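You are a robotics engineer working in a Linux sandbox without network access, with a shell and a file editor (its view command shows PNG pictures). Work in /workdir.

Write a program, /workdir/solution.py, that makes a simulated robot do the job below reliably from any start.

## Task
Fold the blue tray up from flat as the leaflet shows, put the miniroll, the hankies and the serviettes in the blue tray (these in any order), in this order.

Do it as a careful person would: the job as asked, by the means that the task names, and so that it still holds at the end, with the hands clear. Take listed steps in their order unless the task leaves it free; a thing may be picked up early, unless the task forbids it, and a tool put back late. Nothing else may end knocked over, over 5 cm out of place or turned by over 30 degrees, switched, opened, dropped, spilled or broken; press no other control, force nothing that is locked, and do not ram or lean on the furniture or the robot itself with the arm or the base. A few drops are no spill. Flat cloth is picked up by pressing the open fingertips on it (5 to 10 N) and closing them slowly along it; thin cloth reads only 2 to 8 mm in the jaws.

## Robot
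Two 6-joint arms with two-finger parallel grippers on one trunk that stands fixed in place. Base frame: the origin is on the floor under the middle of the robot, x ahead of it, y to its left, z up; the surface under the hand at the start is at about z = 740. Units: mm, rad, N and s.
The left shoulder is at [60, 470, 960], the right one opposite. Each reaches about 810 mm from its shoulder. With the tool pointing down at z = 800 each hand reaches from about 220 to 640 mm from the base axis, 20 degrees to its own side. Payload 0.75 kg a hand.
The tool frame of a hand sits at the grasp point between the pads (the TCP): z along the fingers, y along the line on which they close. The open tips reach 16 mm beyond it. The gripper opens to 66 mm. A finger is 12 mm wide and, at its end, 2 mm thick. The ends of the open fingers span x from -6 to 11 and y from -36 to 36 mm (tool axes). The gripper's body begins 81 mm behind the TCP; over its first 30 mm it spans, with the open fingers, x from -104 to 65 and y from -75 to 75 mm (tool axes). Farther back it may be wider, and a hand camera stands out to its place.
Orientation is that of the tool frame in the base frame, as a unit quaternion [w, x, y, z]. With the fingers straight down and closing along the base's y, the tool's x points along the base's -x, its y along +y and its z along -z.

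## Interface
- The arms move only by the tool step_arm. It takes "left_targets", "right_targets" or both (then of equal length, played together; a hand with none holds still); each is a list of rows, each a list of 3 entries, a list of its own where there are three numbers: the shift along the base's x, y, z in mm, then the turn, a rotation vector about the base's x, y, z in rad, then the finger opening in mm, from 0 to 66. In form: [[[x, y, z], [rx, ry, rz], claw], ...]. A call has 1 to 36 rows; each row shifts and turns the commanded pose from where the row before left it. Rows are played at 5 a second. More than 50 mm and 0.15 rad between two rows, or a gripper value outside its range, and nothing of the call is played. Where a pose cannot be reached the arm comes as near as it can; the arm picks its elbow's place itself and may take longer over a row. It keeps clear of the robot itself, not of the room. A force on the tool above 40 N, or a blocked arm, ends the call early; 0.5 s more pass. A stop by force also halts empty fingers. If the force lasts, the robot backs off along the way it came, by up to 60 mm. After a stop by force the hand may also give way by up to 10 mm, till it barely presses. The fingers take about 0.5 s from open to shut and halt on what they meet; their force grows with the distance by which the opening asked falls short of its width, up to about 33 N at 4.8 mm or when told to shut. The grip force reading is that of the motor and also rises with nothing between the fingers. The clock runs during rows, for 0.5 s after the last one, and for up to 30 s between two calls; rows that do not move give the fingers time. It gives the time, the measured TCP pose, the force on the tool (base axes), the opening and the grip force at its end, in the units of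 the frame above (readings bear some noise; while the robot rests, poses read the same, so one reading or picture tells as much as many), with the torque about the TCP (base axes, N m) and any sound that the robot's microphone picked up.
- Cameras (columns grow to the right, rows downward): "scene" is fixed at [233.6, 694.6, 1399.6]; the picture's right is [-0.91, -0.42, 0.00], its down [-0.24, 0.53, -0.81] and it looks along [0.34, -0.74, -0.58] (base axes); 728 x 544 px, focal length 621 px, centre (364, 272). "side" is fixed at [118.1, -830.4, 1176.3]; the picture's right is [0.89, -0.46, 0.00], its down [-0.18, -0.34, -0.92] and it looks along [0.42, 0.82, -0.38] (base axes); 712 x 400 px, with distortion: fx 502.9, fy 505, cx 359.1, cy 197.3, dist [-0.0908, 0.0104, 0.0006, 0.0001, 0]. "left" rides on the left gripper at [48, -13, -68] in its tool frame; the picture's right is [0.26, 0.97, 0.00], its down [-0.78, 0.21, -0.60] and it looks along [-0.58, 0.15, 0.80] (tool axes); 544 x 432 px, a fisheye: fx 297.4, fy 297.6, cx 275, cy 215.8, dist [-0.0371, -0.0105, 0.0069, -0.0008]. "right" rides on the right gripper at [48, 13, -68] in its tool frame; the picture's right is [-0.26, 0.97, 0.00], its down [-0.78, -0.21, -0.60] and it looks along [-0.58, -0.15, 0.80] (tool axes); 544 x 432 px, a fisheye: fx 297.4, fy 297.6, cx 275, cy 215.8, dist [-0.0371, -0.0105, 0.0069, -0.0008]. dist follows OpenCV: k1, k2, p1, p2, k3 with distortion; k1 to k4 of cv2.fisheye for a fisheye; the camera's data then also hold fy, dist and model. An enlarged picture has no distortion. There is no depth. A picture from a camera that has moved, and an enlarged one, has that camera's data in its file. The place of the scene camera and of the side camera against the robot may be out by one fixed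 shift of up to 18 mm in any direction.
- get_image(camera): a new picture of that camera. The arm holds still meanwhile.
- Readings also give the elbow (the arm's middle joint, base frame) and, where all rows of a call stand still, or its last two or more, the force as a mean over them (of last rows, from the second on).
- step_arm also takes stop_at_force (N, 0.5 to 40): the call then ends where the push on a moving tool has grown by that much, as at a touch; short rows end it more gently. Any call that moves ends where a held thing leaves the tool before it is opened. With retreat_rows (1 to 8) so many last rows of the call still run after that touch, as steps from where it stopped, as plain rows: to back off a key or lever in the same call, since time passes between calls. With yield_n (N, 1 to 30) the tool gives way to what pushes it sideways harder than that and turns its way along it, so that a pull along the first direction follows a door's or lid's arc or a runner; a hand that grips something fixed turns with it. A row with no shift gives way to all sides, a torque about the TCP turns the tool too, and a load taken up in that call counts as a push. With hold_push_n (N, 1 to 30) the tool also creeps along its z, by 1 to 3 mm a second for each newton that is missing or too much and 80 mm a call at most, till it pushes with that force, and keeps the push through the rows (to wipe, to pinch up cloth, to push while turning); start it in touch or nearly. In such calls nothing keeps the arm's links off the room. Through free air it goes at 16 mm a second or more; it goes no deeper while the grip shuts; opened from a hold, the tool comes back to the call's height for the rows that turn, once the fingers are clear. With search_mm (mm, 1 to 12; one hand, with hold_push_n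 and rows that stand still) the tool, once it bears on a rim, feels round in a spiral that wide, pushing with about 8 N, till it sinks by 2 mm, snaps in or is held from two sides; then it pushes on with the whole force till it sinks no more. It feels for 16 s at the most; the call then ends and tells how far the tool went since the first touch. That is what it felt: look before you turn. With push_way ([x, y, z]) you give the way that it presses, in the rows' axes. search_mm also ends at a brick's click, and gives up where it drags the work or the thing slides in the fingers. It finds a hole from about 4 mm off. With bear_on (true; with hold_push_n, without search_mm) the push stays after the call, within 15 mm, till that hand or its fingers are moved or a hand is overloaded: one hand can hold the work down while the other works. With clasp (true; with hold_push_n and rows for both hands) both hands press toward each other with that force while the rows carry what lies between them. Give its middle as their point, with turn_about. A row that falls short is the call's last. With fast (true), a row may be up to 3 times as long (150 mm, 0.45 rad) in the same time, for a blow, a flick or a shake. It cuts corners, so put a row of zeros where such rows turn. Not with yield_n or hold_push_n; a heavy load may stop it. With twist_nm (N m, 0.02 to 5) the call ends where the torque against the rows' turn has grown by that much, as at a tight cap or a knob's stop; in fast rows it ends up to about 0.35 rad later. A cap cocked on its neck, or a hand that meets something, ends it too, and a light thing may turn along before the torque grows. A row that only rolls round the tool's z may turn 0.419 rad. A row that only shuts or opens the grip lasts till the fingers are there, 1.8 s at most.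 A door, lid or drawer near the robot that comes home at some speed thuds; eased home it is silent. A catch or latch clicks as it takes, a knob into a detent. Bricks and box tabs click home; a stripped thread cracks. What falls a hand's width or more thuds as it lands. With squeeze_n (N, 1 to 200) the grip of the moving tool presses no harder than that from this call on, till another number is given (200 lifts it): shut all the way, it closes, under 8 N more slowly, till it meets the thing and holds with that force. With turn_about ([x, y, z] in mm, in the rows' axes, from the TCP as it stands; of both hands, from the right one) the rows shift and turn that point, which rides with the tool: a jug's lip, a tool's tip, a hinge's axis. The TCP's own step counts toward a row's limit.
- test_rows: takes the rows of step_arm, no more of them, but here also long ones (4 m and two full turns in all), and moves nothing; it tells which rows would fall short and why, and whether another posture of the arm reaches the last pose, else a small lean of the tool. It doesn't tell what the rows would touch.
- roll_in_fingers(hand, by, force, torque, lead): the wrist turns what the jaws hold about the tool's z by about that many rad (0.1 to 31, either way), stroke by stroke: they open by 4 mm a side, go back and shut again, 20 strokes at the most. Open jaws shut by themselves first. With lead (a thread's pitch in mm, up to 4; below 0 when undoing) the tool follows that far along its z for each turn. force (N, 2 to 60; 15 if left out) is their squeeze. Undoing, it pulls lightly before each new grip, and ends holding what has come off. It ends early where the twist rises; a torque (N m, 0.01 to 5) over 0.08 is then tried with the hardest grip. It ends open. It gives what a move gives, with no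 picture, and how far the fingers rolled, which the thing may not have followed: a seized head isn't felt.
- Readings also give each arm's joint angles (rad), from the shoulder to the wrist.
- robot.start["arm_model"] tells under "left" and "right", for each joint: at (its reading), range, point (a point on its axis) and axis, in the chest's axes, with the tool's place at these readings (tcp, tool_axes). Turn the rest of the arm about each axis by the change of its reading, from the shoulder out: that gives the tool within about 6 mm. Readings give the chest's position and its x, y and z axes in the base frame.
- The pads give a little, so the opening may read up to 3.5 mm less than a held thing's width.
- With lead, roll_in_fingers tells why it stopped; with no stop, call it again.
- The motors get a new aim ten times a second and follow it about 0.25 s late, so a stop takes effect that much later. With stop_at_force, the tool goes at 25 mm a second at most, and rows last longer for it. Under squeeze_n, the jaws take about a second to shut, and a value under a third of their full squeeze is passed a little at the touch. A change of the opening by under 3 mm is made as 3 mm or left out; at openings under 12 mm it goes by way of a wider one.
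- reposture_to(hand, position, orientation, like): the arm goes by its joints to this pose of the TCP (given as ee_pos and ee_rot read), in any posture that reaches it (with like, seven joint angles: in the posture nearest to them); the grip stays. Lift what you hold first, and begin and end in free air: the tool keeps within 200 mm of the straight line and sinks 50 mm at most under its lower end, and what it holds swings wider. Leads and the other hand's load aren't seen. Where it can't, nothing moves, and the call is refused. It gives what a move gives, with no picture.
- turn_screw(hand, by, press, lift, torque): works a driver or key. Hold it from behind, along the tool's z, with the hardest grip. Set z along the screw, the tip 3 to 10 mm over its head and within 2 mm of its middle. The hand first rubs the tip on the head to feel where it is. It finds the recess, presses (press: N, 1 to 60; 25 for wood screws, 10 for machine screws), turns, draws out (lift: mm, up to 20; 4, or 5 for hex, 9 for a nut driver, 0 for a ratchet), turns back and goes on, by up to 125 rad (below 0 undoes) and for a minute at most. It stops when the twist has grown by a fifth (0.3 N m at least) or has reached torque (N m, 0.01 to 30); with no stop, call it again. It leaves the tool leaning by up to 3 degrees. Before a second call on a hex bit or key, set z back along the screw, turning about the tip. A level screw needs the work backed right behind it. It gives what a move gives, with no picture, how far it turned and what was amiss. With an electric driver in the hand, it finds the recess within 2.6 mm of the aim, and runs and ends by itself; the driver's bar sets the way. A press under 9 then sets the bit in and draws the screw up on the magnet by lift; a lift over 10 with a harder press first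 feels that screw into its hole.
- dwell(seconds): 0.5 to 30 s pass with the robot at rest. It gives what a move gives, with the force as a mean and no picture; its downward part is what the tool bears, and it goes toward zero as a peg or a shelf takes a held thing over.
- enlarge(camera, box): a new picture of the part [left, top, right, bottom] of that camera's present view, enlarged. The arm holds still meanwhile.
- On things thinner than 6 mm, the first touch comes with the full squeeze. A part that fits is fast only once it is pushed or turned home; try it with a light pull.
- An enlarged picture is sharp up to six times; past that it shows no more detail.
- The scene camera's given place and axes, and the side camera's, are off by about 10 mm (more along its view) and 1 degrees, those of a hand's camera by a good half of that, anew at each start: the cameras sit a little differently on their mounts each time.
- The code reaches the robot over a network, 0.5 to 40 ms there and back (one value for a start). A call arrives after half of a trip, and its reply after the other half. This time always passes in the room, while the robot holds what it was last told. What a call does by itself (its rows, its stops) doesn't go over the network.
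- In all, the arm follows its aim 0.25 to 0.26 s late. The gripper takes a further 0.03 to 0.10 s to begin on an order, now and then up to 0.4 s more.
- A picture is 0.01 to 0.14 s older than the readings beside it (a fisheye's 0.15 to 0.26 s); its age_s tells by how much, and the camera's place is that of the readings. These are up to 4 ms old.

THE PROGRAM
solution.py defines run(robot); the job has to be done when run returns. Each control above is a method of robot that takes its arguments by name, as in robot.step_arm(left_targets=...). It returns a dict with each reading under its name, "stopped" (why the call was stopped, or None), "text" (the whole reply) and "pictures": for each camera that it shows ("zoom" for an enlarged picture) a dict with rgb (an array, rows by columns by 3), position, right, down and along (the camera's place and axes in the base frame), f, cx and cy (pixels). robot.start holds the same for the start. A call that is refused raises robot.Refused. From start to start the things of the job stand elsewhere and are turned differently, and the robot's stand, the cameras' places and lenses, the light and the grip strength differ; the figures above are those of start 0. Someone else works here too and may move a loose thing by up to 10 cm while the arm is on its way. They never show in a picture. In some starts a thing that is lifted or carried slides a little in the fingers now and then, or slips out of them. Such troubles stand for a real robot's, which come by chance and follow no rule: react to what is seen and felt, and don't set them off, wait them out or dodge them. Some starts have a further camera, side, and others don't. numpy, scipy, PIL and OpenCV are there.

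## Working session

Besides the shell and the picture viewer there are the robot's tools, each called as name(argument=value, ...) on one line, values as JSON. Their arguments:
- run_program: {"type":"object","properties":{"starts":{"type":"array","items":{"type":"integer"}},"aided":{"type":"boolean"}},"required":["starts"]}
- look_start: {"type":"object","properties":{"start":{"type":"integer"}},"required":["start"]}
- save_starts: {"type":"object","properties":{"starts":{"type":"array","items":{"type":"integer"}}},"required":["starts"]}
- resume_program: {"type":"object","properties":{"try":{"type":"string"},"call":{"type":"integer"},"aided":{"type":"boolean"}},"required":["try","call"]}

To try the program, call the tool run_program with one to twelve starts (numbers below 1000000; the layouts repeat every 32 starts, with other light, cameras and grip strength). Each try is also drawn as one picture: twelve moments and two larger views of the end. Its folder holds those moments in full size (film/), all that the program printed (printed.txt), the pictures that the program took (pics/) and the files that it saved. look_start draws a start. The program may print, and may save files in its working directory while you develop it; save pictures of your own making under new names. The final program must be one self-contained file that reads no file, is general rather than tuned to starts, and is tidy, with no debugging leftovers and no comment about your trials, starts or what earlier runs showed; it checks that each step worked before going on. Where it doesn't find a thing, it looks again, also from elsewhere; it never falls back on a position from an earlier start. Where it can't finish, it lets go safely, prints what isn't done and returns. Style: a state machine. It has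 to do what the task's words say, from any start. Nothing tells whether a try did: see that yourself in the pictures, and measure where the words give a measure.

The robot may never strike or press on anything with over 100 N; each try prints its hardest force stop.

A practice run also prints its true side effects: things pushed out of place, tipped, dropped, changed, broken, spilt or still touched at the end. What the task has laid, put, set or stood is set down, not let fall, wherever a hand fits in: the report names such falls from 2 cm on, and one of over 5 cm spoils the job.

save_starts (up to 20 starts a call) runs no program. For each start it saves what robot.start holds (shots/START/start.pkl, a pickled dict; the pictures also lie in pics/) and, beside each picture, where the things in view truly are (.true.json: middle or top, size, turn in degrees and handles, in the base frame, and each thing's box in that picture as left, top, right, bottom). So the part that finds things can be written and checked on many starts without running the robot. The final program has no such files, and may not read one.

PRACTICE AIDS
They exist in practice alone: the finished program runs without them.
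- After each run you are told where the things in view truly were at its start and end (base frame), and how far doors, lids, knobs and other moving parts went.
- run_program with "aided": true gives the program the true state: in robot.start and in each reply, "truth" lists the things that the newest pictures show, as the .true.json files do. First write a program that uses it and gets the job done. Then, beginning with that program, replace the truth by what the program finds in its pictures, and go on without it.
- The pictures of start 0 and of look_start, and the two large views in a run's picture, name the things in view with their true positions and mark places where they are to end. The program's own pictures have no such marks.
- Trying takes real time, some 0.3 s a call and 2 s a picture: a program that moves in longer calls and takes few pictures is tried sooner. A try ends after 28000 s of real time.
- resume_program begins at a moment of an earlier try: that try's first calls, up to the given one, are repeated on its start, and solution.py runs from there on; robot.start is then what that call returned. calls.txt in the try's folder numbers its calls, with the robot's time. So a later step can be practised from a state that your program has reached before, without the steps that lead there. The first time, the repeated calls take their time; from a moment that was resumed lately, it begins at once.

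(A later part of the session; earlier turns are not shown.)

```bash
cd /workdir; cat dev/ops.py
```

```text
X_,Y_,Z=np.eye(3)
OTHER={'left':'right','right':'left'}; SIDE={'left':1,'right':-1}
def post(g,a,b,xh):
    z=unit([np.tan(rad(a)),np.tan(rad(b)),-1]); return g.T@frame(z,np.cross(z,xh))
def vee(g,h,b,a=0): return post(g,a,-SIDE[h]*b,-SIDE[h]*Y_)
def above(g,h,p,R,grip,top=830,v=35):
    t=g.ctip(h); top=max(t[2],top)
    g.go(**{h:[([t[0],t[1],top],None,None,[0,0,0]),([p[0],p[1],top],R,grip),(p+Z*25,)]},v=v,w=.14,free=True)
def hold(g,h,x,y,b,press=20,top=830):
    g.point(h,[0,0,16]); p=g.P(x,y,3+6*np.sin(rad(b)))
    above(g,h,p,vee(g,h,b),0,top)
    g.go(**{h:[(p+Z*8,)]},v=6); g.go(**{h:[(p-Z*3,),(None,None,None,-Z*press/2)]},v=2); g.log('hold',h); g.set_tray()
def unhold(g,h):
    g.go(**{h:[(None,None,None,[0,0,0]),(g.ctip(h)+Z*12,),(g.ctip(h)+Z*100,)]},v=20)
def crease(g,h,E,az,xh,name,N=15,press=22,gap=6,bias=4,top=42,r=-5,goal=12,tries=3):
    P=g.P; D=g.T@np.array([np.cos(rad(az)),np.sin(rad(az)),0]); E0=E
    R0=g.T@frame(-Z,np.cross(-Z,xh)); sg=np.sign(R0[:,1]@D); ax=np.cross(Z,D)
    RR=lambda a: rv(ax*rad(a))@R0
    oa,ob=np.array([-4,-sg*33,16]),np.array([-4,sg*33,16])
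    ang=lambda: g.truth['blue tray '+name]['now']
    zs=lambda: np.array([(g.pos(h)+g.R(h)@o)[2]-740 for o in (oa,ob)])
    tq=lambda: np.array(g.last[h+'_ft_torque'])@ax
    K=g.A[h].K; zt=None
    for k in range(tries):
        E=P(E0[0],E0[1],0); g.point(h,oa); A=E-D*gap; o='%s a0=%.1f'%(name,ang())
        if zt is None:
            above(g,h,A,RR(r),66,820); g.go(**{h:[(A+Z*8,)]},v=6)
            g.go(**{h:[(A-Z*2.5,)]},v=2); zt=g.tip(h)[2]; o+=' z%.1f F%.0f'%(zt-740,g.F(h)[2])
        else:
            r-=2.5; g.go(**{h:[(A+Z*12,RR(r))]},v=15,w=.14,free=True); g.go(**{h:[([A[0],A[1],zt+.3],)]},v=3)
        B=E+D*3; B[2]=zt+.3
        g.go(**{h:[([A[0],A[1],B[2]],),(B,)]},v=2); t1=g.tip(h)
        o+=' to%.1f z%.1f F%.0f,%.0f'%((t1-E)@D,t1[2]-740,g.F(h)@D,g.F(h)[2])
        g.go(**{h:[(B-Z*1.3,None,None,-Z*press/2)]})
        o+=' press %.1f F%.0f,%.0f |'%((g.tip(h)-t1)@D,g.F(h)@D,g.F(h)[2]); q0=tq(); zA=zs()[0]
        if k: r+=2.5; g.go(**{h:[(None,RR(r))]},w=.015)
        else:
          for i in range(12):
            z0=zs(); r+=1.2 if z0[1]-z0[0]>5 else .6
            g.go(**{h:[(None,RR(r))]})
            if i==0: zA=zs()[0]
            elif tq()<-.05 or zs()[0]>zA+.5: break
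        o+=' r%.1f dA%.1f q%.2f>%.2f x%.1f F%.0f,%.0f'%(r,zs()[0]-zA,q0,tq(),(g.tip(h)-t1)@D,g.F(h)@D,g.F(h)[2])
        g.point(h,ob)
        g.go(**{h:[(None,None,45)]},squeeze_n=N); o+=' | w%.1f'%g.last[h+'_grip_width']
        g.go(**{h:[(None,RR(r+2),None,-Z*press/2+D*bias)]},w=.02); o+=' w%.1f'%g.last[h+'_grip_width']
        while K.margin(K.ik(g.ctip(h)-RR(top)@ob,RR(top)))<.06: top-=1
        for a in (20,top):
            g.go(**{h:[(None,RR(a))]},w=.08); o+=' [%d w%.1f F%.0f,%.0f a%.1f]'%(a,g.last[h+'_grip_width'],g.F(h)@D,g.F(h)[2],ang())
            if g.last[h+'_grip_width']<50: break
        g.go(**{h:[(None,None,66,[0,0,0])]},squeeze_n=200)
        g.go(**{h:[(g.ctip(h)+Z*8,),(g.ctip(h)+Z*25,RR(0))]},v=12,w=.14); g.set_tray(); print(o,'-> %.1f t=%.0f'%(ang(),g.last['t']),g.c[:2],g.yaw)
        if ang()>goal: break
    return ang()
def drag(g,c,yaw,press=10):
    W={}; pts={}
    for h in SH:
        g.point(h,[0,0,16]); pts[h]=np.array([0,SIDE[h]*140,3.5]); p=g.P(*pts[h]); t=g.ctip(h)
        W[h]=[([t[0],t[1],max(t[2],850)],),([p[0],p[1],850],vee(g,h,10),0,[0,0,0]),(p+Z*20,)]
    g.go(**W,v=35,w=.14,free=True)
    g.go(**{h:[(g.P(*pts[h])+Z*8,)] for h in SH},v=6)
    g.go(**{h:[(g.P(*pts[h])-Z*3,),(None,None,None,-Z*press/2)] for h in SH},v=2); g.log('drag0','left','right')
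    T=Rz(rad(yaw)); goal={h:np.array([c[0],c[1],737])+T@pts[h] for h in SH}
    R={h:T@g.T.T@g.A[h].R for h in SH}
    F={h:unit((goal[h]-g.tip(h))*[1,1,0])*press*.4-Z*press/2 for h in SH}
    g.go(**{h:[(None,None,None,F[h]),(goal[h],R[h])] for h in SH},v=6,w=.04); g.log('drag1','left','right')
    g.go(**{h:[(g.tip(h),None,None,[0,0,0]),(g.tip(h)+Z*12,),(g.tip(h)+Z*90,)] for h in SH},v=12); g.log('dragged'); g.set_tray()
def sweep(g,h,sx,y,b,last=168,r=48,k=.7):
    P=g.P; g.point(h,[0,0,16]); R=vee(g,h,b)
    at=lambda r,a,o=0:P(sx*(66.5+r*np.cos(rad(a))+o*np.sin(rad(a))),y,1.4+r*np.sin(rad(a))-o*np.cos(rad(a)))
    ff=lambda a:g.T@np.array([-sx*np.sin(rad(a)),0,np.cos(rad(a))])*k*(36+2.4*a)/r
    o=P(sx*138,y,5); above(g,h,o,R,0); g.go(**{h:[(o,)]},free=True,v=8)
    g.go(**{h:[(at(62,4),),(at(58,14),),(at(55,28),None,None,ff(28)*.5),(at(r+3,45),None,None,ff(45))]},v=5); g.log('sweep45',h)
    W=lambda *A:[(at(r,a,3),None,None,ff(a)) for a in A]
    g.go(**{h:W(60,75,90)},v=7); g.log('sweep90',h)
    g.go(**{h:W(105,120,135)},v=7); g.log('sweep135',h)
    g.go(**{h:W(150,last)},v=5); g.log('sweepend',h)
    for i in range(3):
        e=g.tip(h)[2]-g.ctip(h)[2]
        if e<2.5: break
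        g.go(**{h:[(None,None,None,g.A[h].F-Z*min(e*.6,4))]}); g.log('more',h)
    g.go(**{h:[(at(r,a,3),None,None,ff(a)*f) for a,f in ((150,.6),(125,.3),(100,.1),(80,0))]+[(at(r+5,62),),(at(100,70),)]},v=14); g.log('swept'); g.set_tray()
def ear(g,h,sx,b=0,z=40,r=40,wend=18):
    P=g.P; R=vee(g,h,b); sy=SIDE[h]; sg=np.sign(R[:,1]@(g.T@X_))*sx
    g.point(h,[0,0,16]); 
    def at(a,w,r=r,o=7):
        a=rad(a); X=66.5-r*np.sin(a)+o*np.cos(a); Y=105+r*np.cos(a)+o*np.sin(a)
        return P(sx*(X+w/2),sy*Y,z)
    o=at(-12,10,o=14); above(g,h,o,R,10,850); g.go(**{h:[(o,)]},v=15,free=True)
    g.go(**{h:[(at(a,w),None,w) for a,w in ((0,10),(20,14),(40,30),(60,44))]},v=8); g.log('ear60',h)
    g.go(**{h:[(at(a,w),None,w) for a,w in ((75,52),(90,54),(105,54),(120,52))]},v=6); g.log('ear120',h)
    g.go(**{h:[(at(135,44,o=4),None,44),(P(sx*(66.5+2-wend/2),sy*(105-r+4),z),None,wend)]},v=4,rest=1); g.log('earend',h)
    g.go(**{h:[(at(130,46,o=4),None,46),(at(100,56),None,56),(at(75,56),),(at(75,56)+Z*45,)]},v=10); g.log('eared'); g.set_tray()
def chain(a1,a23,s,o=0):
    a1,a2,a3=rad(a1),rad(a1+a23/2),rad(a1+a23); u=lambda a:np.array([np.cos(a),np.sin(a)])
    return np.array([108.4,1.4])+63*u(a1)+6.7*u(a2)+s*u(a3)+o*u(a3-np.pi/2)
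def end(g,h,xh):
    P=g.P; sy=SIDE[h]; g.point(h,[0,0,16])
    RR=lambda l:post(g,0,-sy*l,xh)
    def at(p,l,w): return (P(0,sy*(p[0]+w/2*np.cos(rad(l))),p[1]-w/2*np.sin(rad(l))),RR(l),w)
    face=np.array([np.sin(rad(15)),np.cos(rad(15))])
    o=P(0,sy*250,3); above(g,h,o,RR(30),0,850); g.go(**{h:[(o,)]},v=6,free=True)
    W=[at((238,3),30,0)]+[at(chain(a,c,62,3)-14*face,30,0) for a,c in ((2,26),(6,34),(15,42))]
    g.go(**{h:W},v=5); g.log('end15',h)
    g.go(**{h:[at(chain(a,c,48,3),l,w) for a,c,l,w in ((30,50,28,0),(40,54,25,0),(50,58,22,0))]},v=8); g.log('end50',h); g.snap('side',P(0,sy*100,40),130)
    g.go(**{h:[at(chain(a,c,46,2),l,w) for a,c,l,w in ((60,62,20,30),(70,68,18,60),(80,74,16,66),(90,80,14,66))]},v=8); g.log('end90',h); g.snap('side',P(0,sy*100,40),130)
    g.go(**{h:[at(chain(a,c,44,2),l,w) for a,c,l,w in ((92,95,10,62),(92,110,6,58),(91,125,2,50))]},v=6); g.log('end125',h); g.snap('side',P(0,sy*100,40),130)
    g.go(**{h:[at(chain(a,c,42,1),l,w) for a,c,l,w in ((90,140,0,38),(90,155,0,27),(90,168,0,17))]},v=4); g.log('end168',h); g.snap('side',P(0,sy*100,40),130)
    g.go(**{h:[(P(0,sy*105,24),RR(0),0)]},v=3,squeeze_n=20,rest=3); g.log('pinch',h); print(g.last['text'][-300:])
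    g.go(**{h:[(None,None,30),(g.ctip(h)+Z*70,)]},v=15,squeeze_n=200); g.log('ended'); g.set_tray(); g.snap('side',P(0,sy*100,40),130)
def hook(g,h,sx,y,b,a0,last=150,r=48,k=.65,roll=10):
    P=g.P; RR=lambda l:vee(g,h,b,-sx*l); sg=np.sign(RR(0)[:,1]@(g.T@X_))*sx
    g.point(h,[0,sg*33,16])
    at=lambda r,a,o=0:P(sx*(66.5+r*np.cos(rad(a))+o*np.sin(rad(a))),y,1.4+r*np.sin(rad(a))-o*np.cos(rad(a)))
    def ff(a,f=1,fr=0):
        n=f*k*(36+2.4*a)/r; a=rad(a); return g.T@np.array([-sx*(n*np.sin(a)+fr*np.cos(a)),0,n*np.cos(a)-fr*np.sin(a)])
    e=66.5+64*np.cos(rad(a0)); z0=max(1.5,64*np.sin(rad(a0))-12)
    o=P(sx*(e+8),y,z0); above(g,h,o,RR(roll),66,800); g.go(**{h:[(o,)]},v=4); g.log('hook0',h)
    a1=np.degrees(np.arcsin(z0/60))
    g.go(**{h:[(P(sx*(e-5),y,z0),),(None,None,None,ff(a0,0,2.5)),(at(59,a1+10),None,None,ff(a0+10,.5,2.5)),(at(56,35),None,None,ff(35,.8,2)),(at(r+3,50),RR(roll/2),None,ff(50,1,1))]},v=4); g.log('hook50',h)
    W=lambda *A:[(at(r,a,3),RR(0),None,ff(a)) for a in A]
    g.go(**{h:W(65,80,95)},v=7); g.log('hook95',h)
    g.go(**{h:W(110,125,140,last)},v=7); g.log('hookend',h)
    for i in range(4):
        p=g.loc(g.tip(h)); am=np.degrees(np.arctan2(p[2]-1.4,sx*p[0]-66.5))+3
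        if am>last-2: break
        g.go(**{h:[(None,None,None,g.A[h].F-Z*min((last-am)*.4,4))]}); g.log('more %.0f'%am,h)
    g.go(**{h:[(at(r,a,3),None,None,ff(a,f)) for a,f in ((135,.6),(115,.3),(100,.1),(85,0))]+[(at(r+5,72),),(at(r+5,72)+Z*30,)]},v=14); g.log('hooked'); g.set_tray()
def crease4(g,h,E,az,xh,name,N=12,press=18,gap=6,bias=3,top=40,r=-5):
    P=g.P; D=g.T@np.array([np.cos(rad(az)),np.sin(rad(az)),0]); E=P(E[0],E[1],0)
    R0=g.T@frame(-Z,np.cross(-Z,xh)); sg=np.sign(R0[:,1]@D); ax=np.cross(Z,D)
    RR=lambda a: rv(ax*rad(a))@R0
    oa,ob=np.array([-4,-sg*33,16]),np.array([-4,sg*33,16])
    ang=lambda: g.truth['blue tray '+name]['now']
    zs=lambda: np.array([(g.pos(h)+g.R(h)@o)[2]-740 for o in (oa,ob)])
    tq=lambda: np.array(g.last[h+'_ft_torque'])@ax
    g.point(h,oa); A=E-D*gap; o='%s a0=%.1f'%(name,ang())
    above(g,h,A,RR(r),66,830); g.go(**{h:[(A+Z*8,)]},v=6)
    g.go(**{h:[(A-Z*1,)]},v=2); zt=g.tip(h)[2]; o+=' z%.1f F%.0f'%(zt-740,g.F(h)[2])
    for i in range(5):
        x=(g.tip(h)-E)@D; z=g.tip(h)[2]-zt; o+=' (%.1f %.1f %.0f)'%(x,z,g.F(h)[2])
        if x>-1 and z<.5: break
        g.go(**{h:[(g.ctip(h)+D*3*(z<1)-Z*max(z,0),)]},v=3)
    t1=g.tip(h); g.go(**{h:[(None,None,None,-Z*press/2)]})
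    for i in range(12):
        z0=zs(); r+=1.2 if z0[1]-z0[0]>5 else .6
        g.go(**{h:[(None,RR(r))]})
        if i==0: zA=zs()[0]
        elif tq()<-.05 or zs()[0]>zA+.5: break
    o+=' r%.1f dA%.1f q%.2f x%.1f F%.0f,%.0f'%(r,zs()[0]-zA,tq(),(g.tip(h)-t1)@D,g.F(h)@D,g.F(h)[2])
    g.point(h,ob)
    g.go(**{h:[(None,None,45)]},squeeze_n=N); o+=' | w%.1f'%g.last[h+'_grip_width']
    g.go(**{h:[(None,RR(r+2),None,-Z*press/2+D*bias)]},w=.02); o+=' w%.1f'%g.last[h+'_grip_width']
    for a in (20,top):
        g.go(**{h:[(None,RR(a))]},w=.08); o+=' [%d w%.1f F%.0f,%.0f a%.1f]'%(a,g.last[h+'_grip_width'],g.F(h)@D,g.F(h)[2],ang())
        if g.last[h+'_grip_width']<50: break
    g.go(**{h:[(None,None,66,[0,0,0])]},squeeze_n=200)
    g.go(**{h:[(g.ctip(h)+Z*20,),(g.ctip(h)+Z*60,RR(0))]},v=12,w=.14); g.set_tray(); print(o,'-> %.1f t=%.0f'%(ang(),g.last['t']),g.c[:2],g.yaw)
    return ang()
def settle(g):
    g.go(**{h:[(g.ctip(h)+Z*70,)] for h in SH},free=True,v=20)
    for i in range(2): g.go(**{h:[(g.ctip(h)+Z*8,)] for h in SH},free=True)
    g.set_tray()
def ear(g,h,sx,b=0,z=40,r=40,wend=18):
    P=g.P; R=vee(g,h,b); sy=SIDE[h]
    g.point(h,[0,0,16])
    def at(a,w,r=r,o=7):
        a=rad(a); X=66.5-r*np.sin(a)+o*np.cos(a); Y=105+r*np.cos(a)+o*np.sin(a)
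        return P(sx*(X+w/2),sy*Y,z)
    o=P(sx*112,sy*145,z); above(g,h,o,R,0,835); g.go(**{h:[(o,)]},v=15,free=True)
    g.go(**{h:[(at(a,w),None,w) for a,w in ((0,0),(20,10),(40,30),(60,50))]},v=9); g.log('ear60',h)
    g.go(**{h:[(at(a,w),None,w) for a,w in ((75,66),(90,66),(105,66),(120,58))]},v=7); g.log('ear120',h); g.snap('side',P(0,sy*100,40),130)
    g.go(**{h:[(at(135,46,o=4),None,46),(P(sx*(75-wend/2),sy*(105-r+4),z),None,wend)]},v=4,rest=1); g.log('earend',h); g.snap('side',P(0,sy*100,40),130)
    g.go(**{h:[(at(130,50,o=4),None,50),(at(100,66),None,66),(at(75,66),),(at(75,66)+Z*50,)]},v=12); g.log('eared'); g.set_tray()
def ear(g,h,sx,b=20,r=44,wend=18):
    P=g.P; RR=lambda l:vee(g,h,b,-sx*l); sy=SIDE[h]; sg=np.sign(RR(0)[:,1]@(g.T@X_))*sx
    g.point(h,[0,0,16])
    def wp(X,Y,z,l,w): return (P(sx*X,sy*Y,z)+RR(l)[:,1]*sg*w/2,RR(l),w)
    def at(a,z,l,w,r=r,o=5):
        a=rad(a); return wp(66.5-r*np.sin(a)+o*np.cos(a),105+r*np.cos(a)+o*np.sin(a),z,l,w)
    o=P(sx*104,sy*149,14); t=g.ctip(h); top=max(t[2],830); u=o-RR(20)[:,2]*75
    g.go(**{h:[([t[0],t[1],top],),([u[0],u[1],top],RR(20),0),(u,),(o,)]},v=30,w=.14,free=True); g.log('ear',h)
    g.go(**{h:[at(*x) for x in ((-10,14,20,0),(10,14,20,0),(30,17,20,0))]},v=8); g.log('ear30',h)
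    g.go(**{h:[at(*x) for x in ((45,21,16,10),(60,25,10,30),(75,28,4,52))]},v=8); g.log('ear75',h)
    g.go(**{h:[at(*x) for x in ((90,29,0,66),(105,30,0,66),(120,30,0,60))]},v=7); g.log('ear120',h); g.snap('side',P(0,sy*100,40),130)
    g.go(**{h:[at(135,30,0,48,o=4),wp(73-wend,105-r+6,30,0,wend)]},v=4,rest=1); g.log('earend',h); g.snap('side',P(0,sy*100,40),130)
    e=at(75,30,0,66)
    g.go(**{h:[at(130,30,0,52),at(100,30,0,66),e,(e[0]-RR(0)[:,2]*60,)]},v=12); g.log('eared'); g.set_tray()
def hold(g,h,x,y,b,press=20,top=830,w=60):
    g.point(h,[0,0,16]); p=g.P(x,y,3+6*np.sin(rad(b)))
    above(g,h,p,vee(g,h,b),w,top)
    g.go(**{h:[(p+Z*8,)]},v=6); g.go(**{h:[(p-Z*3,),(None,None,None,-Z*press/2)]},v=2); g.log('hold',h); g.set_tray()
def worst(g,h,W):
    K=g.A[h].K; off=g.A[h].off
    return min(K.margin(K.ik(t-R@off,R)) for t,R,*_ in W)
def ear2(g,h,sx,a0,b0,al=83,top=157,r=36,depth=18):
    sy=SIDE[h]; g.point(h,[0,0,16])
    def at(a,b,s,up=0,w=None):
        a,b=rad(a),rad(b); u=np.array([sx*np.cos(a),0,np.sin(a)]); n=np.array([-sx*np.sin(a),0,np.cos(a)])
        d=Y_*sy*np.cos(b)+n*np.sin(b)
        return (g.P(*(np.array([sx*66.5,sy*105,1.4])+u*(60-depth+up)+d*r)),g.T@frame(-u,np.cross(-u,s*d)),w)
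    path=lambda s:[at(a0+(al-a0)*min(1,(b-b0)/40),b,s) for b in np.linspace(b0,top,22)]
    def jump(s):
        q=np.array([g.A[h].K.ik(t-R@g.A[h].off,R) for t,R,_ in path(s)]); return abs(np.diff(q,axis=0)).max()
    s=min((1,-1),key=jump); print('ear',sx,s,'margin %.2f %.2f'%(worst(g,h,path(s)),worst(g,h,[at(al,b0,s,35)])))
    o=at(al,b0,s,35,36); t=g.ctip(h); zt=max(t[2],o[0][2])
    g.go(**{h:[([t[0],t[1],zt],),o]},v=30,w=.14,free=True)
    e=at(a0,b0,s); e=(e[0],o[1])
    g.go(**{h:[e]},v=12,free=True); g.log('earin',h)
    g.go(**{h:[(None,None,0)]},squeeze_n=20,rest=2); g.log('eargrip',h)
    W=[(t,at(al,b,s)[1]) for (t,R,_),b in zip(path(s),np.linspace(b0,top,22))]
    g.go(**{h:W[:8]},v=12,w=.145); g.log('ear45',h)
    g.go(**{h:W[8:14]},v=12,w=.145); g.log('ear90',h)
    g.go(**{h:W[14:]},v=12,w=.145); g.log('eartop',h); g.snap('side',g.P(0,sy*100,40),130)
    g.go(**{h:[at(al,b,s) for b in np.linspace(top,90,10)[1:]]},v=12,w=.145); g.log('earback',h)
    g.go(**{h:[(None,None,24)]},squeeze_n=200)
    g.go(**{h:[at(al,90,s,45)]},v=15); g.log('eared'); g.set_tray()
def settle1(g,h):
    g.go(**{h:[(g.ctip(h)+Z*30,)]},free=True,v=20)
    for i in range(2): g.go(**{h:[(g.ctip(h)+Z*5,)]},free=True)
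    g.set_tray()
def end(g,h,xh):
    P=g.P; sy=SIDE[h]; g.point(h,[0,0,16])
    RR=lambda l:post(g,0,-sy*l,xh)
    def at(p,l,w): return (P(0,sy*(p[0]+w/2*np.cos(rad(l))),p[1]-w/2*np.sin(rad(l))),RR(l),w)
    face=np.array([np.sin(rad(15)),np.cos(rad(15))])
    o=P(0,sy*250,3); above(g,h,o,RR(30),0,850); g.go(**{h:[(o,)]},v=6,free=True)
    W=[at((238,3),30,0)]+[at(chain(a,c,62,3)-14*face,30,0) for a,c in ((2,26),(6,34),(15,42))]
    g.go(**{h:W},v=5); g.log('end15',h)
    def seg(tag,*K,n=4,**kw):
        K=np.array(K,float); W=[]
        for a,b in zip(K,K[1:]):
            for i in range(1,n+1):
                a1,c,s,l,w=a+(b-a)*i/n; W.append(at(chain(a1,c,s,2.5),l,round(w)))
        g.go(**{h:W},v=7,**kw); g.log(tag,h); g.snap('side',P(0,sy*100,40),130)
    seg('e1',(20,48,50,30,0),(30,56,50,28,8),(38,64,50,25,28),(46,72,50,22,48),(54,82,50,20,66))
    seg('e2',(54,82,50,20,66),(62,92,50,18,66),(70,104,50,16,66))
    seg('e3',(70,104,50,16,66),(78,115,49,12,66),(85,125,48,6,58))
    seg('e4',(85,125,48,6,58),(88,140,47,0,44),(90,155,46,0,30))
    seg('e5',(90,155,46,0,30),(90,168,45,0,19))
    g.go(**{h:[(P(0,sy*105,24),RR(0),0)]},v=3,squeeze_n=20,rest=3); g.log('pinch',h); g.snap('side',P(0,sy*100,40),130)
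    g.go(**{h:[(None,None,30),(g.ctip(h)+Z*70,)]},v=15,squeeze_n=200); g.log('ended'); g.set_tray(); g.snap('side',P(0,sy*100,40),130)
def over(g,h,sx,y,b,a0,last,dw=0,r=52,k=.65):
    P=g.P; R=vee(g,h,b); sg=np.sign(R[:,1]@(g.T@X_))*sx
    g.point(h,[0,sg*33,16])
    at=lambda r,a,o=0:P(sx*(66.5+r*np.cos(rad(a))+o*np.sin(rad(a))),y,1.4+r*np.sin(rad(a))-o*np.cos(rad(a)))
    def ff(a,f=1):
        n=f*k*(36+2.4*a)/r; a=rad(a); return g.T@np.array([-sx*n*np.sin(a),0,n*np.cos(a)])
    o=at(r,a0-14); above(g,h,o+Z*10,R,66,830); g.go(**{h:[(o,)]},v=10)
    A=[a for a in (95,110,125,136) if a>a0+10]
    g.go(**{h:[(at(r,a,3),None,None,ff(a,min(1,(a-a0)/60))) for a in A]},v=8); g.log('over136',h)
    g.go(**{h:[(at(r,last,3),None,None,ff(last)-Z*(last-136)*.3)]},v=3); g.log('overend',h)
    if dw: g.take(g.r.dwell(seconds=dw)); g.log('dwelt',h)
    else:
        for i in range(3): g.go(**{h:[(None,None,None,g.A[h].F-Z*1.5)]}); g.log('more',h)
    g.go(**{h:[(at(r,a,3),None,None,ff(a,f)) for a,f in ((135,.6),(115,.3),(100,.1),(85,0))]+[(at(r+5,72),),(at(r+5,72)+Z*30,)]},v=14); g.log('overed'); g.set_tray()
def ear2(g,h,sx,a0,b0,al=87,top=157,r=34,depth=18):
    sy=SIDE[h]; g.point(h,[0,0,16]); b1=max(b0,-12)
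    def at(a,b,s,up=0,w=None):
        a,b=rad(a),rad(b); u=np.array([sx*np.cos(a),0,np.sin(a)]); n=np.array([-sx*np.sin(a),0,np.cos(a)])
        d=Y_*sy*np.cos(b)+n*np.sin(b)
        return (g.P(*(np.array([sx*66.5,sy*105,1.4])+u*(60-depth+up)+d*r)),g.T@frame(-u,np.cross(-u,s*d)),w)
    path=lambda s:[at(al,b,s) for b in np.linspace(b1,top,22)]
    def jump(s):
        q=np.array([g.A[h].K.ik(t-R@g.A[h].off,R) for t,R,_ in path(s)]); return abs(np.diff(q,axis=0)).max()
    s=min((1,-1),key=jump); print('ear',sx,s,'margin %.2f'%(worst(g,h,path(s))))
    R=at(al,b1,s)[1]; o=at(a0,b0,s,35)[0]; t=g.ctip(h); zt=max(t[2],o[2])
    g.go(**{h:[([t[0],t[1],zt],),(o,R,44)]},v=30,w=.14,free=True)
    g.go(**{h:[(at(a0,b0,s)[0],),(path(s)[0][0],)]},v=12); g.log('earin',h)
    g.go(**{h:[(None,None,0)]},squeeze_n=20,rest=2); g.log('eargrip',h)
    g.go(**{h:path(s)},v=12,w=.145); g.log('eartop',h)
    g.go(**{h:[at(al,b,s) for b in np.linspace(top,90,10)[1:]]},v=12,w=.145)
    g.go(**{h:[(None,None,24)]},squeeze_n=200)
    g.go(**{h:[at(al,90,s,45)]},v=15); g.log('eared'); g.set_tray()
def rehold(g,h,x,y,b,w):
    g.go(**{h:[(None,None,None,[0,0,0]),(g.ctip(h)+Z*20,)]}); g.set_tray(); hold(g,h,x,y,b,top=760,w=w)
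def ear2(g,h,sx,a0,b0,al=89,top=166,r=36,depth=14,dw=4):
    sy=SIDE[h]; g.point(h,[0,0,16]); b1=max(b0,-12)
    def at(a,b,s,up=0,w=None):
        a,b=rad(a),rad(b); u=np.array([sx*np.cos(a),0,np.sin(a)]); n=np.array([-sx*np.sin(a),0,np.cos(a)])
        d=Y_*sy*np.cos(b)+n*np.sin(b)
        return (g.P(*(np.array([sx*66.5,sy*105,1.4])+u*(60-depth+up)+d*r)),g.T@frame(-u,np.cross(-u,s*d)),w)
    path=lambda s:[at(al,b,s) for b in np.linspace(b1,top,23)]
    def jump(s):
        q=np.array([g.A[h].K.ik(t-R@g.A[h].off,R) for t,R,_ in path(s)]); return abs(np.diff(q,axis=0)).max()
    s=min((1,-1),key=jump)
    R=at(al,b1,s)[1]; o=at(a0,b0,s,30)[0]; t=g.ctip(h); zt=max(t[2],o[2])
    g.go(**{h:[([t[0],t[1],zt],),(o,R,44)]},v=30,w=.14,free=True)
    g.go(**{h:[(at(a0,b0,s)[0],),(path(s)[0][0],),(None,None,0)]},v=12)
    g.go(**{h:path(s)},v=12,w=.145); g.log('eartop',h)
    g.take(g.r.dwell(seconds=dw)); g.log('dwelt',h)
    g.go(**{h:[at(al,b,s) for b in np.linspace(top,90,11)[1:]]+[(None,None,24),(None,),at(al,90,s,35)]},v=12,w=.145); g.log('eared'); g.set_tray()
def chain(h1,h2,h3,s,o=0):
    a1,a2,a3=rad(h1),rad(h1+h2),rad(h1+h2+h3); u=lambda a:np.array([np.cos(a),np.sin(a)])
    return np.array([108.4,1.4])+63*u(a1)+6.7*u(a2)+s*u(a3)+o*u(a3-np.pi/2)
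def end(g,h,xh):
    P=g.P; sy=SIDE[h]; g.point(h,[0,0,16])
    RR=lambda l:post(g,0,-sy*l,xh)
    def at(p,l,w): return (P(0,sy*(p[0]+w/2*np.cos(rad(l))),p[1]-w/2*np.sin(rad(l))),RR(l),w)
    face=np.array([np.sin(rad(15)),np.cos(rad(15))])
    o=P(0,sy*250,3); above(g,h,o,RR(30),0,850); g.go(**{h:[(o,)]},v=6,free=True)
    W=[at((238,3),30,0)]+[at(chain(*a,62,3)-14*face,30,0) for a in ((2,6,20),(6,9,25),(15,11,31))]
    g.go(**{h:W},v=5); g.log('end15',h)
    def seg(tag,*K,n=3,pic=True,**kw):
        K=np.array(K,float); W=[]
        for a,b in zip(K,K[1:]):
            for i in range(1,n+1):
                k=a+(b-a)*i/n; W.append(at(chain(*k[:4],2.5),k[4],round(k[5])))
        for i in range(3):
            if not g.go(**{h:W},v=7,**kw)['stopped']: break
            W=W[-1:]
        g.log(tag,h)
        if pic: g.snap('side',P(0,sy*100,40),130)
    K=[(20,11,32,48,30,0),(35,12,34,42,30,0),(52,12,36,35,30,0),(70,12,36,29,28,0),(88,12,38,26,26,0),(90,28,38,26,25,16),(90,50,38,26,22,38),(90,72,40,28,14,38),(90,88,50,33,6,32),(90,90,68,41,0,25),(90,90,84,46,0,13)]
    seg('e1',*K[:5],pic=False); seg('e2',*K[4:6],pic=False); seg('e3',*K[5:7]); seg('e4',*K[6:8]); seg('e5',*K[7:9],pic=False); seg('e6',*K[8:11])
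    g.go(**{h:[(P(0,sy*105,19),RR(0),0)]},v=3,squeeze_n=12,rest=1); g.log('pinch',h)
    g.go(**{h:[(P(0,sy*105,15),None,None,-Z*10)]},v=2); g.log('seat',h); g.snap('side',P(0,sy*100,40),130)
    g.go(**{h:[(None,None,None,[0,0,0]),(None,None,30),(None,),(g.ctip(h)+Z*70,)]},v=15,squeeze_n=200); g.log('ended'); g.set_tray(); g.snap('side',P(0,sy*100,40),130)
def end(g,h,xh):
    P=g.P; sy=SIDE[h]; g.point(h,[0,0,16])
    RR=lambda l:post(g,0,-sy*l,xh)
    def at(p,l,w): return (P(0,sy*(p[0]+w/2*np.cos(rad(l))),p[1]-w/2*np.sin(rad(l))),RR(l),w)
    face=np.array([np.sin(rad(15)),np.cos(rad(15))])
    o=P(0,sy*250,3); above(g,h,o,RR(30),0,850); g.go(**{h:[(o,)]},v=6,free=True)
    W=[at((238,3),30,0)]+[at(chain(*a,62,3)-14*face,30,0) for a in ((2,6,20),(6,9,25),(15,11,31))]
    g.go(**{h:W},v=5); g.log('end15',h)
    def seg(tag,*K,n=3,pic=True,**kw):
        K=np.array(K,float); W=[]
        for a,b in zip(K,K[1:]):
            for i in range(1,n+1):
                k=a+(b-a)*i/n; t=rad(k[:3].sum()); F=k[6]*(g.T@np.array([0,-sy*np.sin(t),np.cos(t)]))
                W.append(at(chain(*k[:4],2.5),k[4],round(k[5]))+(F,))
        for i in range(3):
            if not g.go(**{h:W},v=7,**kw)['stopped']: break
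            W=W[-1:]
        g.log(tag,h)
        if pic: g.snap('side',P(0,sy*100,40),130)
    K=[(20,11,32,48,30,0,0),(35,12,34,42,26,18,0),(52,12,36,34,20,44,0),(70,12,36,26,14,66,0),(88,12,40,18,10,66,2),(90,22,48,12,8,66,5),(88,52,44,12,6,66,6),(88,80,38,13,4,66,6),
       (90,88,42,28,2,58,2),(90,90,55,42,0,42,1),(90,90,70,46,0,27,0),(90,90,84,46,0,14,0)]
    seg('e1',*K[:5],pic=False); seg('e2',*K[4:6],pic=False); seg('e3',*K[5:7],pic=False); seg('e4',*K[6:8]); seg('e5',*K[7:10]); seg('e6',*K[9:12],pic=False)
    g.go(**{h:[(P(0,sy*105,19),RR(0),0)]},v=3,squeeze_n=14,rest=1); g.log('pinch',h)
    g.go(**{h:[(P(0,sy*105,15),None,None,-Z*8)]},v=2); g.log('seat',h); g.snap('side',P(0,sy*100,40),130)
    g.go(**{h:[(None,None,None,[0,0,0]),(None,None,30),(None,),(g.ctip(h)+Z*70,)]},v=15,squeeze_n=200); g.log('ended'); g.set_tray(); g.snap('side',P(0,sy*100,40),130)
def end(g,h,xh):
    P=g.P; sy=SIDE[h]; g.point(h,[0,0,16])
    RR=lambda l:post(g,0,-sy*l,xh)
    def at(p,l): return (P(0,sy*p[0],p[1]),RR(l),0)
    o=P(0,sy*250,4); above(g,h,o,RR(30),0,850); g.go(**{h:[(o,)]},v=6,free=True)
    g.go(**{h:[at(p,30) for p in ((234,4),(205,11))]},v=6); g.log('end0',h)
    g.go(**{h:[at(chain(12,8,28,15,3),30)]},v=6); g.log('end1',h); g.snap('side',P(0,sy*100,40),130)
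    def seg(tag,*K,n=3,pic=True,**kw):
        K=np.array(K,float); W=[]
        for a,b in zip(K,K[1:]):
            for i in range(1,n+1):
                k=a+(b-a)*i/n; t=rad(k[:3].sum()); F=k[5]*(g.T@np.array([0,-sy*np.sin(t),np.cos(t)]))
                W.append(at(chain(*k[:4],2.5),k[4])+(F,))
        r=g.go(**{h:W},v=7,**kw); g.log(tag,h)
        if pic: g.snap('side',P(0,sy*100,40),130)
        return r['stopped']
    K=[(12,8,28,15,30,0),(30,4,20,15,30,0),(50,3,18,15,30,0),(70,3,18,15,28,0),(90,3,18,15,26,0),(90,13,42,15,25,4),(90,45,40,15,22,5),(88,85,35,16,18,5),
       (90,88,45,28,12,2),(90,90,58,40,2,2),(90,90,72,46,-10,2),(90,90,90,49,-20,4)]
    for tag,a,b,pic in (('e1',0,5,0),('e2',4,6,0),('e3',5,7,0),('e4',6,8,1),('e5',7,10,0),('e6',9,11,0),('e7',10,12,1)):
        if seg(tag,*K[a:b],pic=pic): break
    else:
        g.go(**{h:[(P(0,sy*101,12),None,None,g.T@Y_*sy*7-Z*3)]},v=2); g.log('seat',h); g.snap('side',P(0,sy*100,40),130)
    g.go(**{h:[(None,None,None,[0,0,0]),(P(0,sy*75,25),),(P(0,sy*70,130),RR(0))]},v=15); g.log('ended'); g.set_tray(); g.snap('side',P(0,sy*100,40),130)
def end(g,h,xh):
    P=g.P; sy=SIDE[h]; g.point(h,[0,0,16])
    RR=lambda l:post(g,0,-sy*l,xh)
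    def key(p,l,w,f,F=(0,0)): return np.array([p[0]-f*w/2*np.cos(rad(l)),p[1]+f*w/2*np.sin(rad(l)),l,w,*F])
    def ch(h1,h2,h3,s,l,w,f,N=0,o=2.5):
        t=rad(h1+h2+h3); return key(chain(h1,h2,h3,s,o),l,w,f,(-N*np.sin(t),N*np.cos(t)))
    wp=lambda k:(P(0,sy*k[0],k[1]),RR(k[2]),round(k[3]),g.T@np.array([0,sy*k[4],k[5]]))
    cur=[None]
    def seg(tag,*K,v=7,pic=False,**kw):
        W=[]
        for b in K:
            a=cur[0]; n=int(max(1,np.ceil(np.hypot(*(b-a)[:2])/v),np.ceil(abs(b-a)[3]/9),np.ceil(abs(b-a)[2]/6)))
            W+=[wp(a+(b-a)*i/n) for i in range(1,n+1)]; cur[0]=b
        for i in range(3):
            r=g.go(**{h:W},v=v+1,w=.14,**kw)
            if not r['stopped']: break
            if 'passed its limit' in r['text']: g.log(tag+' STOP',h); raise SystemExit
            W=W[-1:]
        g.log(tag,h)
        if pic: g.snap('side',P(0,sy*100,40),130)
    face=np.array([np.sin(rad(17)),np.cos(rad(17))])
    cur[0]=k=key((250,3),12,66,1); above(g,h,wp(k)[0],RR(12),66,850); g.go(**{h:[wp(k)]},v=6,free=True)
    seg('A',key((238,3),12,66,1),*[key(chain(*a,62,3)-14*face,12,66,1) for a in ((2,6,20),(6,9,25),(15,11,31))],v=5)
    seg('B',*[ch(a,11,c,48,12,66,1) for a,c in ((22,32),(35,33),(50,34),(65,35),(78,36),(90,38))],v=12)
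    seg('C',*[ch(a,b,c,48,l,66,1) for a,b,c,l in ((75,6,28,14),(60,3,22,16),(45,0,17,18),(38,0,14,18))],ch(40,0,17,15,18,66,1,o=14),v=16)
    seg('D',*[ch(a,b,c,15,l,66,1,N) for a,b,c,l,N in ((48,1,18,18,0),(62,3,20,14,1),(76,5,23,10,1),(90,10,28,6,3))],v=8)
    seg('E1',ch(90,30,32,15,5,66,1,4),ch(90,50,35,15,4,66,1,4),v=3)
    seg('E2',ch(90,70,38,15,2,66,1,4),ch(90,88,42,15,0,66,1,4),v=3)
    seg('F1',ch(88,70,35,15,0,66,1,0),ch(70,62,30,18,0,66,1,0,o=12),key((112,120),0,66,1),v=12)
    seg('F2',key((132,120),0,66,-1),ch(48,52,26,46,0,66,-1,o=12),v=16)
    seg('G0',*[ch(a,b,c,46,0,66,-1,N) for a,b,c,N in ((50,54,27,0),(65,58,31,1),(80,64,35,1),(90,72,40,1))],v=8)
    seg('G1',*[ch(90,b,c,45,0,w,-1,1) for b,c,w in ((80,45,56),(85,55,44))],v=6)
    seg('G2',*[ch(90,b,c,46,l,w,-1,N) for b,c,l,w,N in ((85,70,0,34,1),)],v=4)
    cur[0]=key((103,21),0,0,0); g.go(**{h:[wp(cur[0])]},v=3,rest=1); g.log('pinch',h)
    h2=lambda:g.truth['blue tray %s wall top'%h]['now']
    for n in (15,8,4,2):
        g.go(**{h:[(P(0,sy*105,21),),(None,),(None,)]},squeeze_n=n); g.log('sq%d ff%.0f'%(n,g.last[h+'_finger_force']),h)
    for n in (4,8,14):
        g.go(**{h:[(g.ctip(h)-Z*5,),(None,)]},v=2,squeeze_n=n); g.log('drag%d'%n,h)
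    z=g.loc(g.tip(h))[2]
    if h2()<85:
        g.go(**{h:[(P(0,sy*105,z+1),)]},squeeze_n=25)
        for l in (5,10,15,20):
            k=key((100.8,z-l/5),-l,8+(65-z)*np.sin(rad(l)),-1,(0,-4)); k[3]=0
            g.go(**{h:[wp(k)]},w=.03); g.log('roll%d q%s'%(l,g.last[h+'_ft_torque']),h)
            if h2()>88: break
    g.snap('side',P(0,sy*100,40),130)
    for n in (8,3): g.go(**{h:[(None,None,None,[0,0,0]),(None,)]},squeeze_n=n); g.log('ease',h)
    g.go(**{h:[(None,None,g.last[h+'_grip_width']+6)]},squeeze_n=200); g.log('open',h)
    g.go(**{h:[(None,None,36),(None,),(g.ctip(h)+Z*80,)]},v=15); g.log('ended'); g.set_tray(); g.snap('side',P(0,sy*100,40),130)
```

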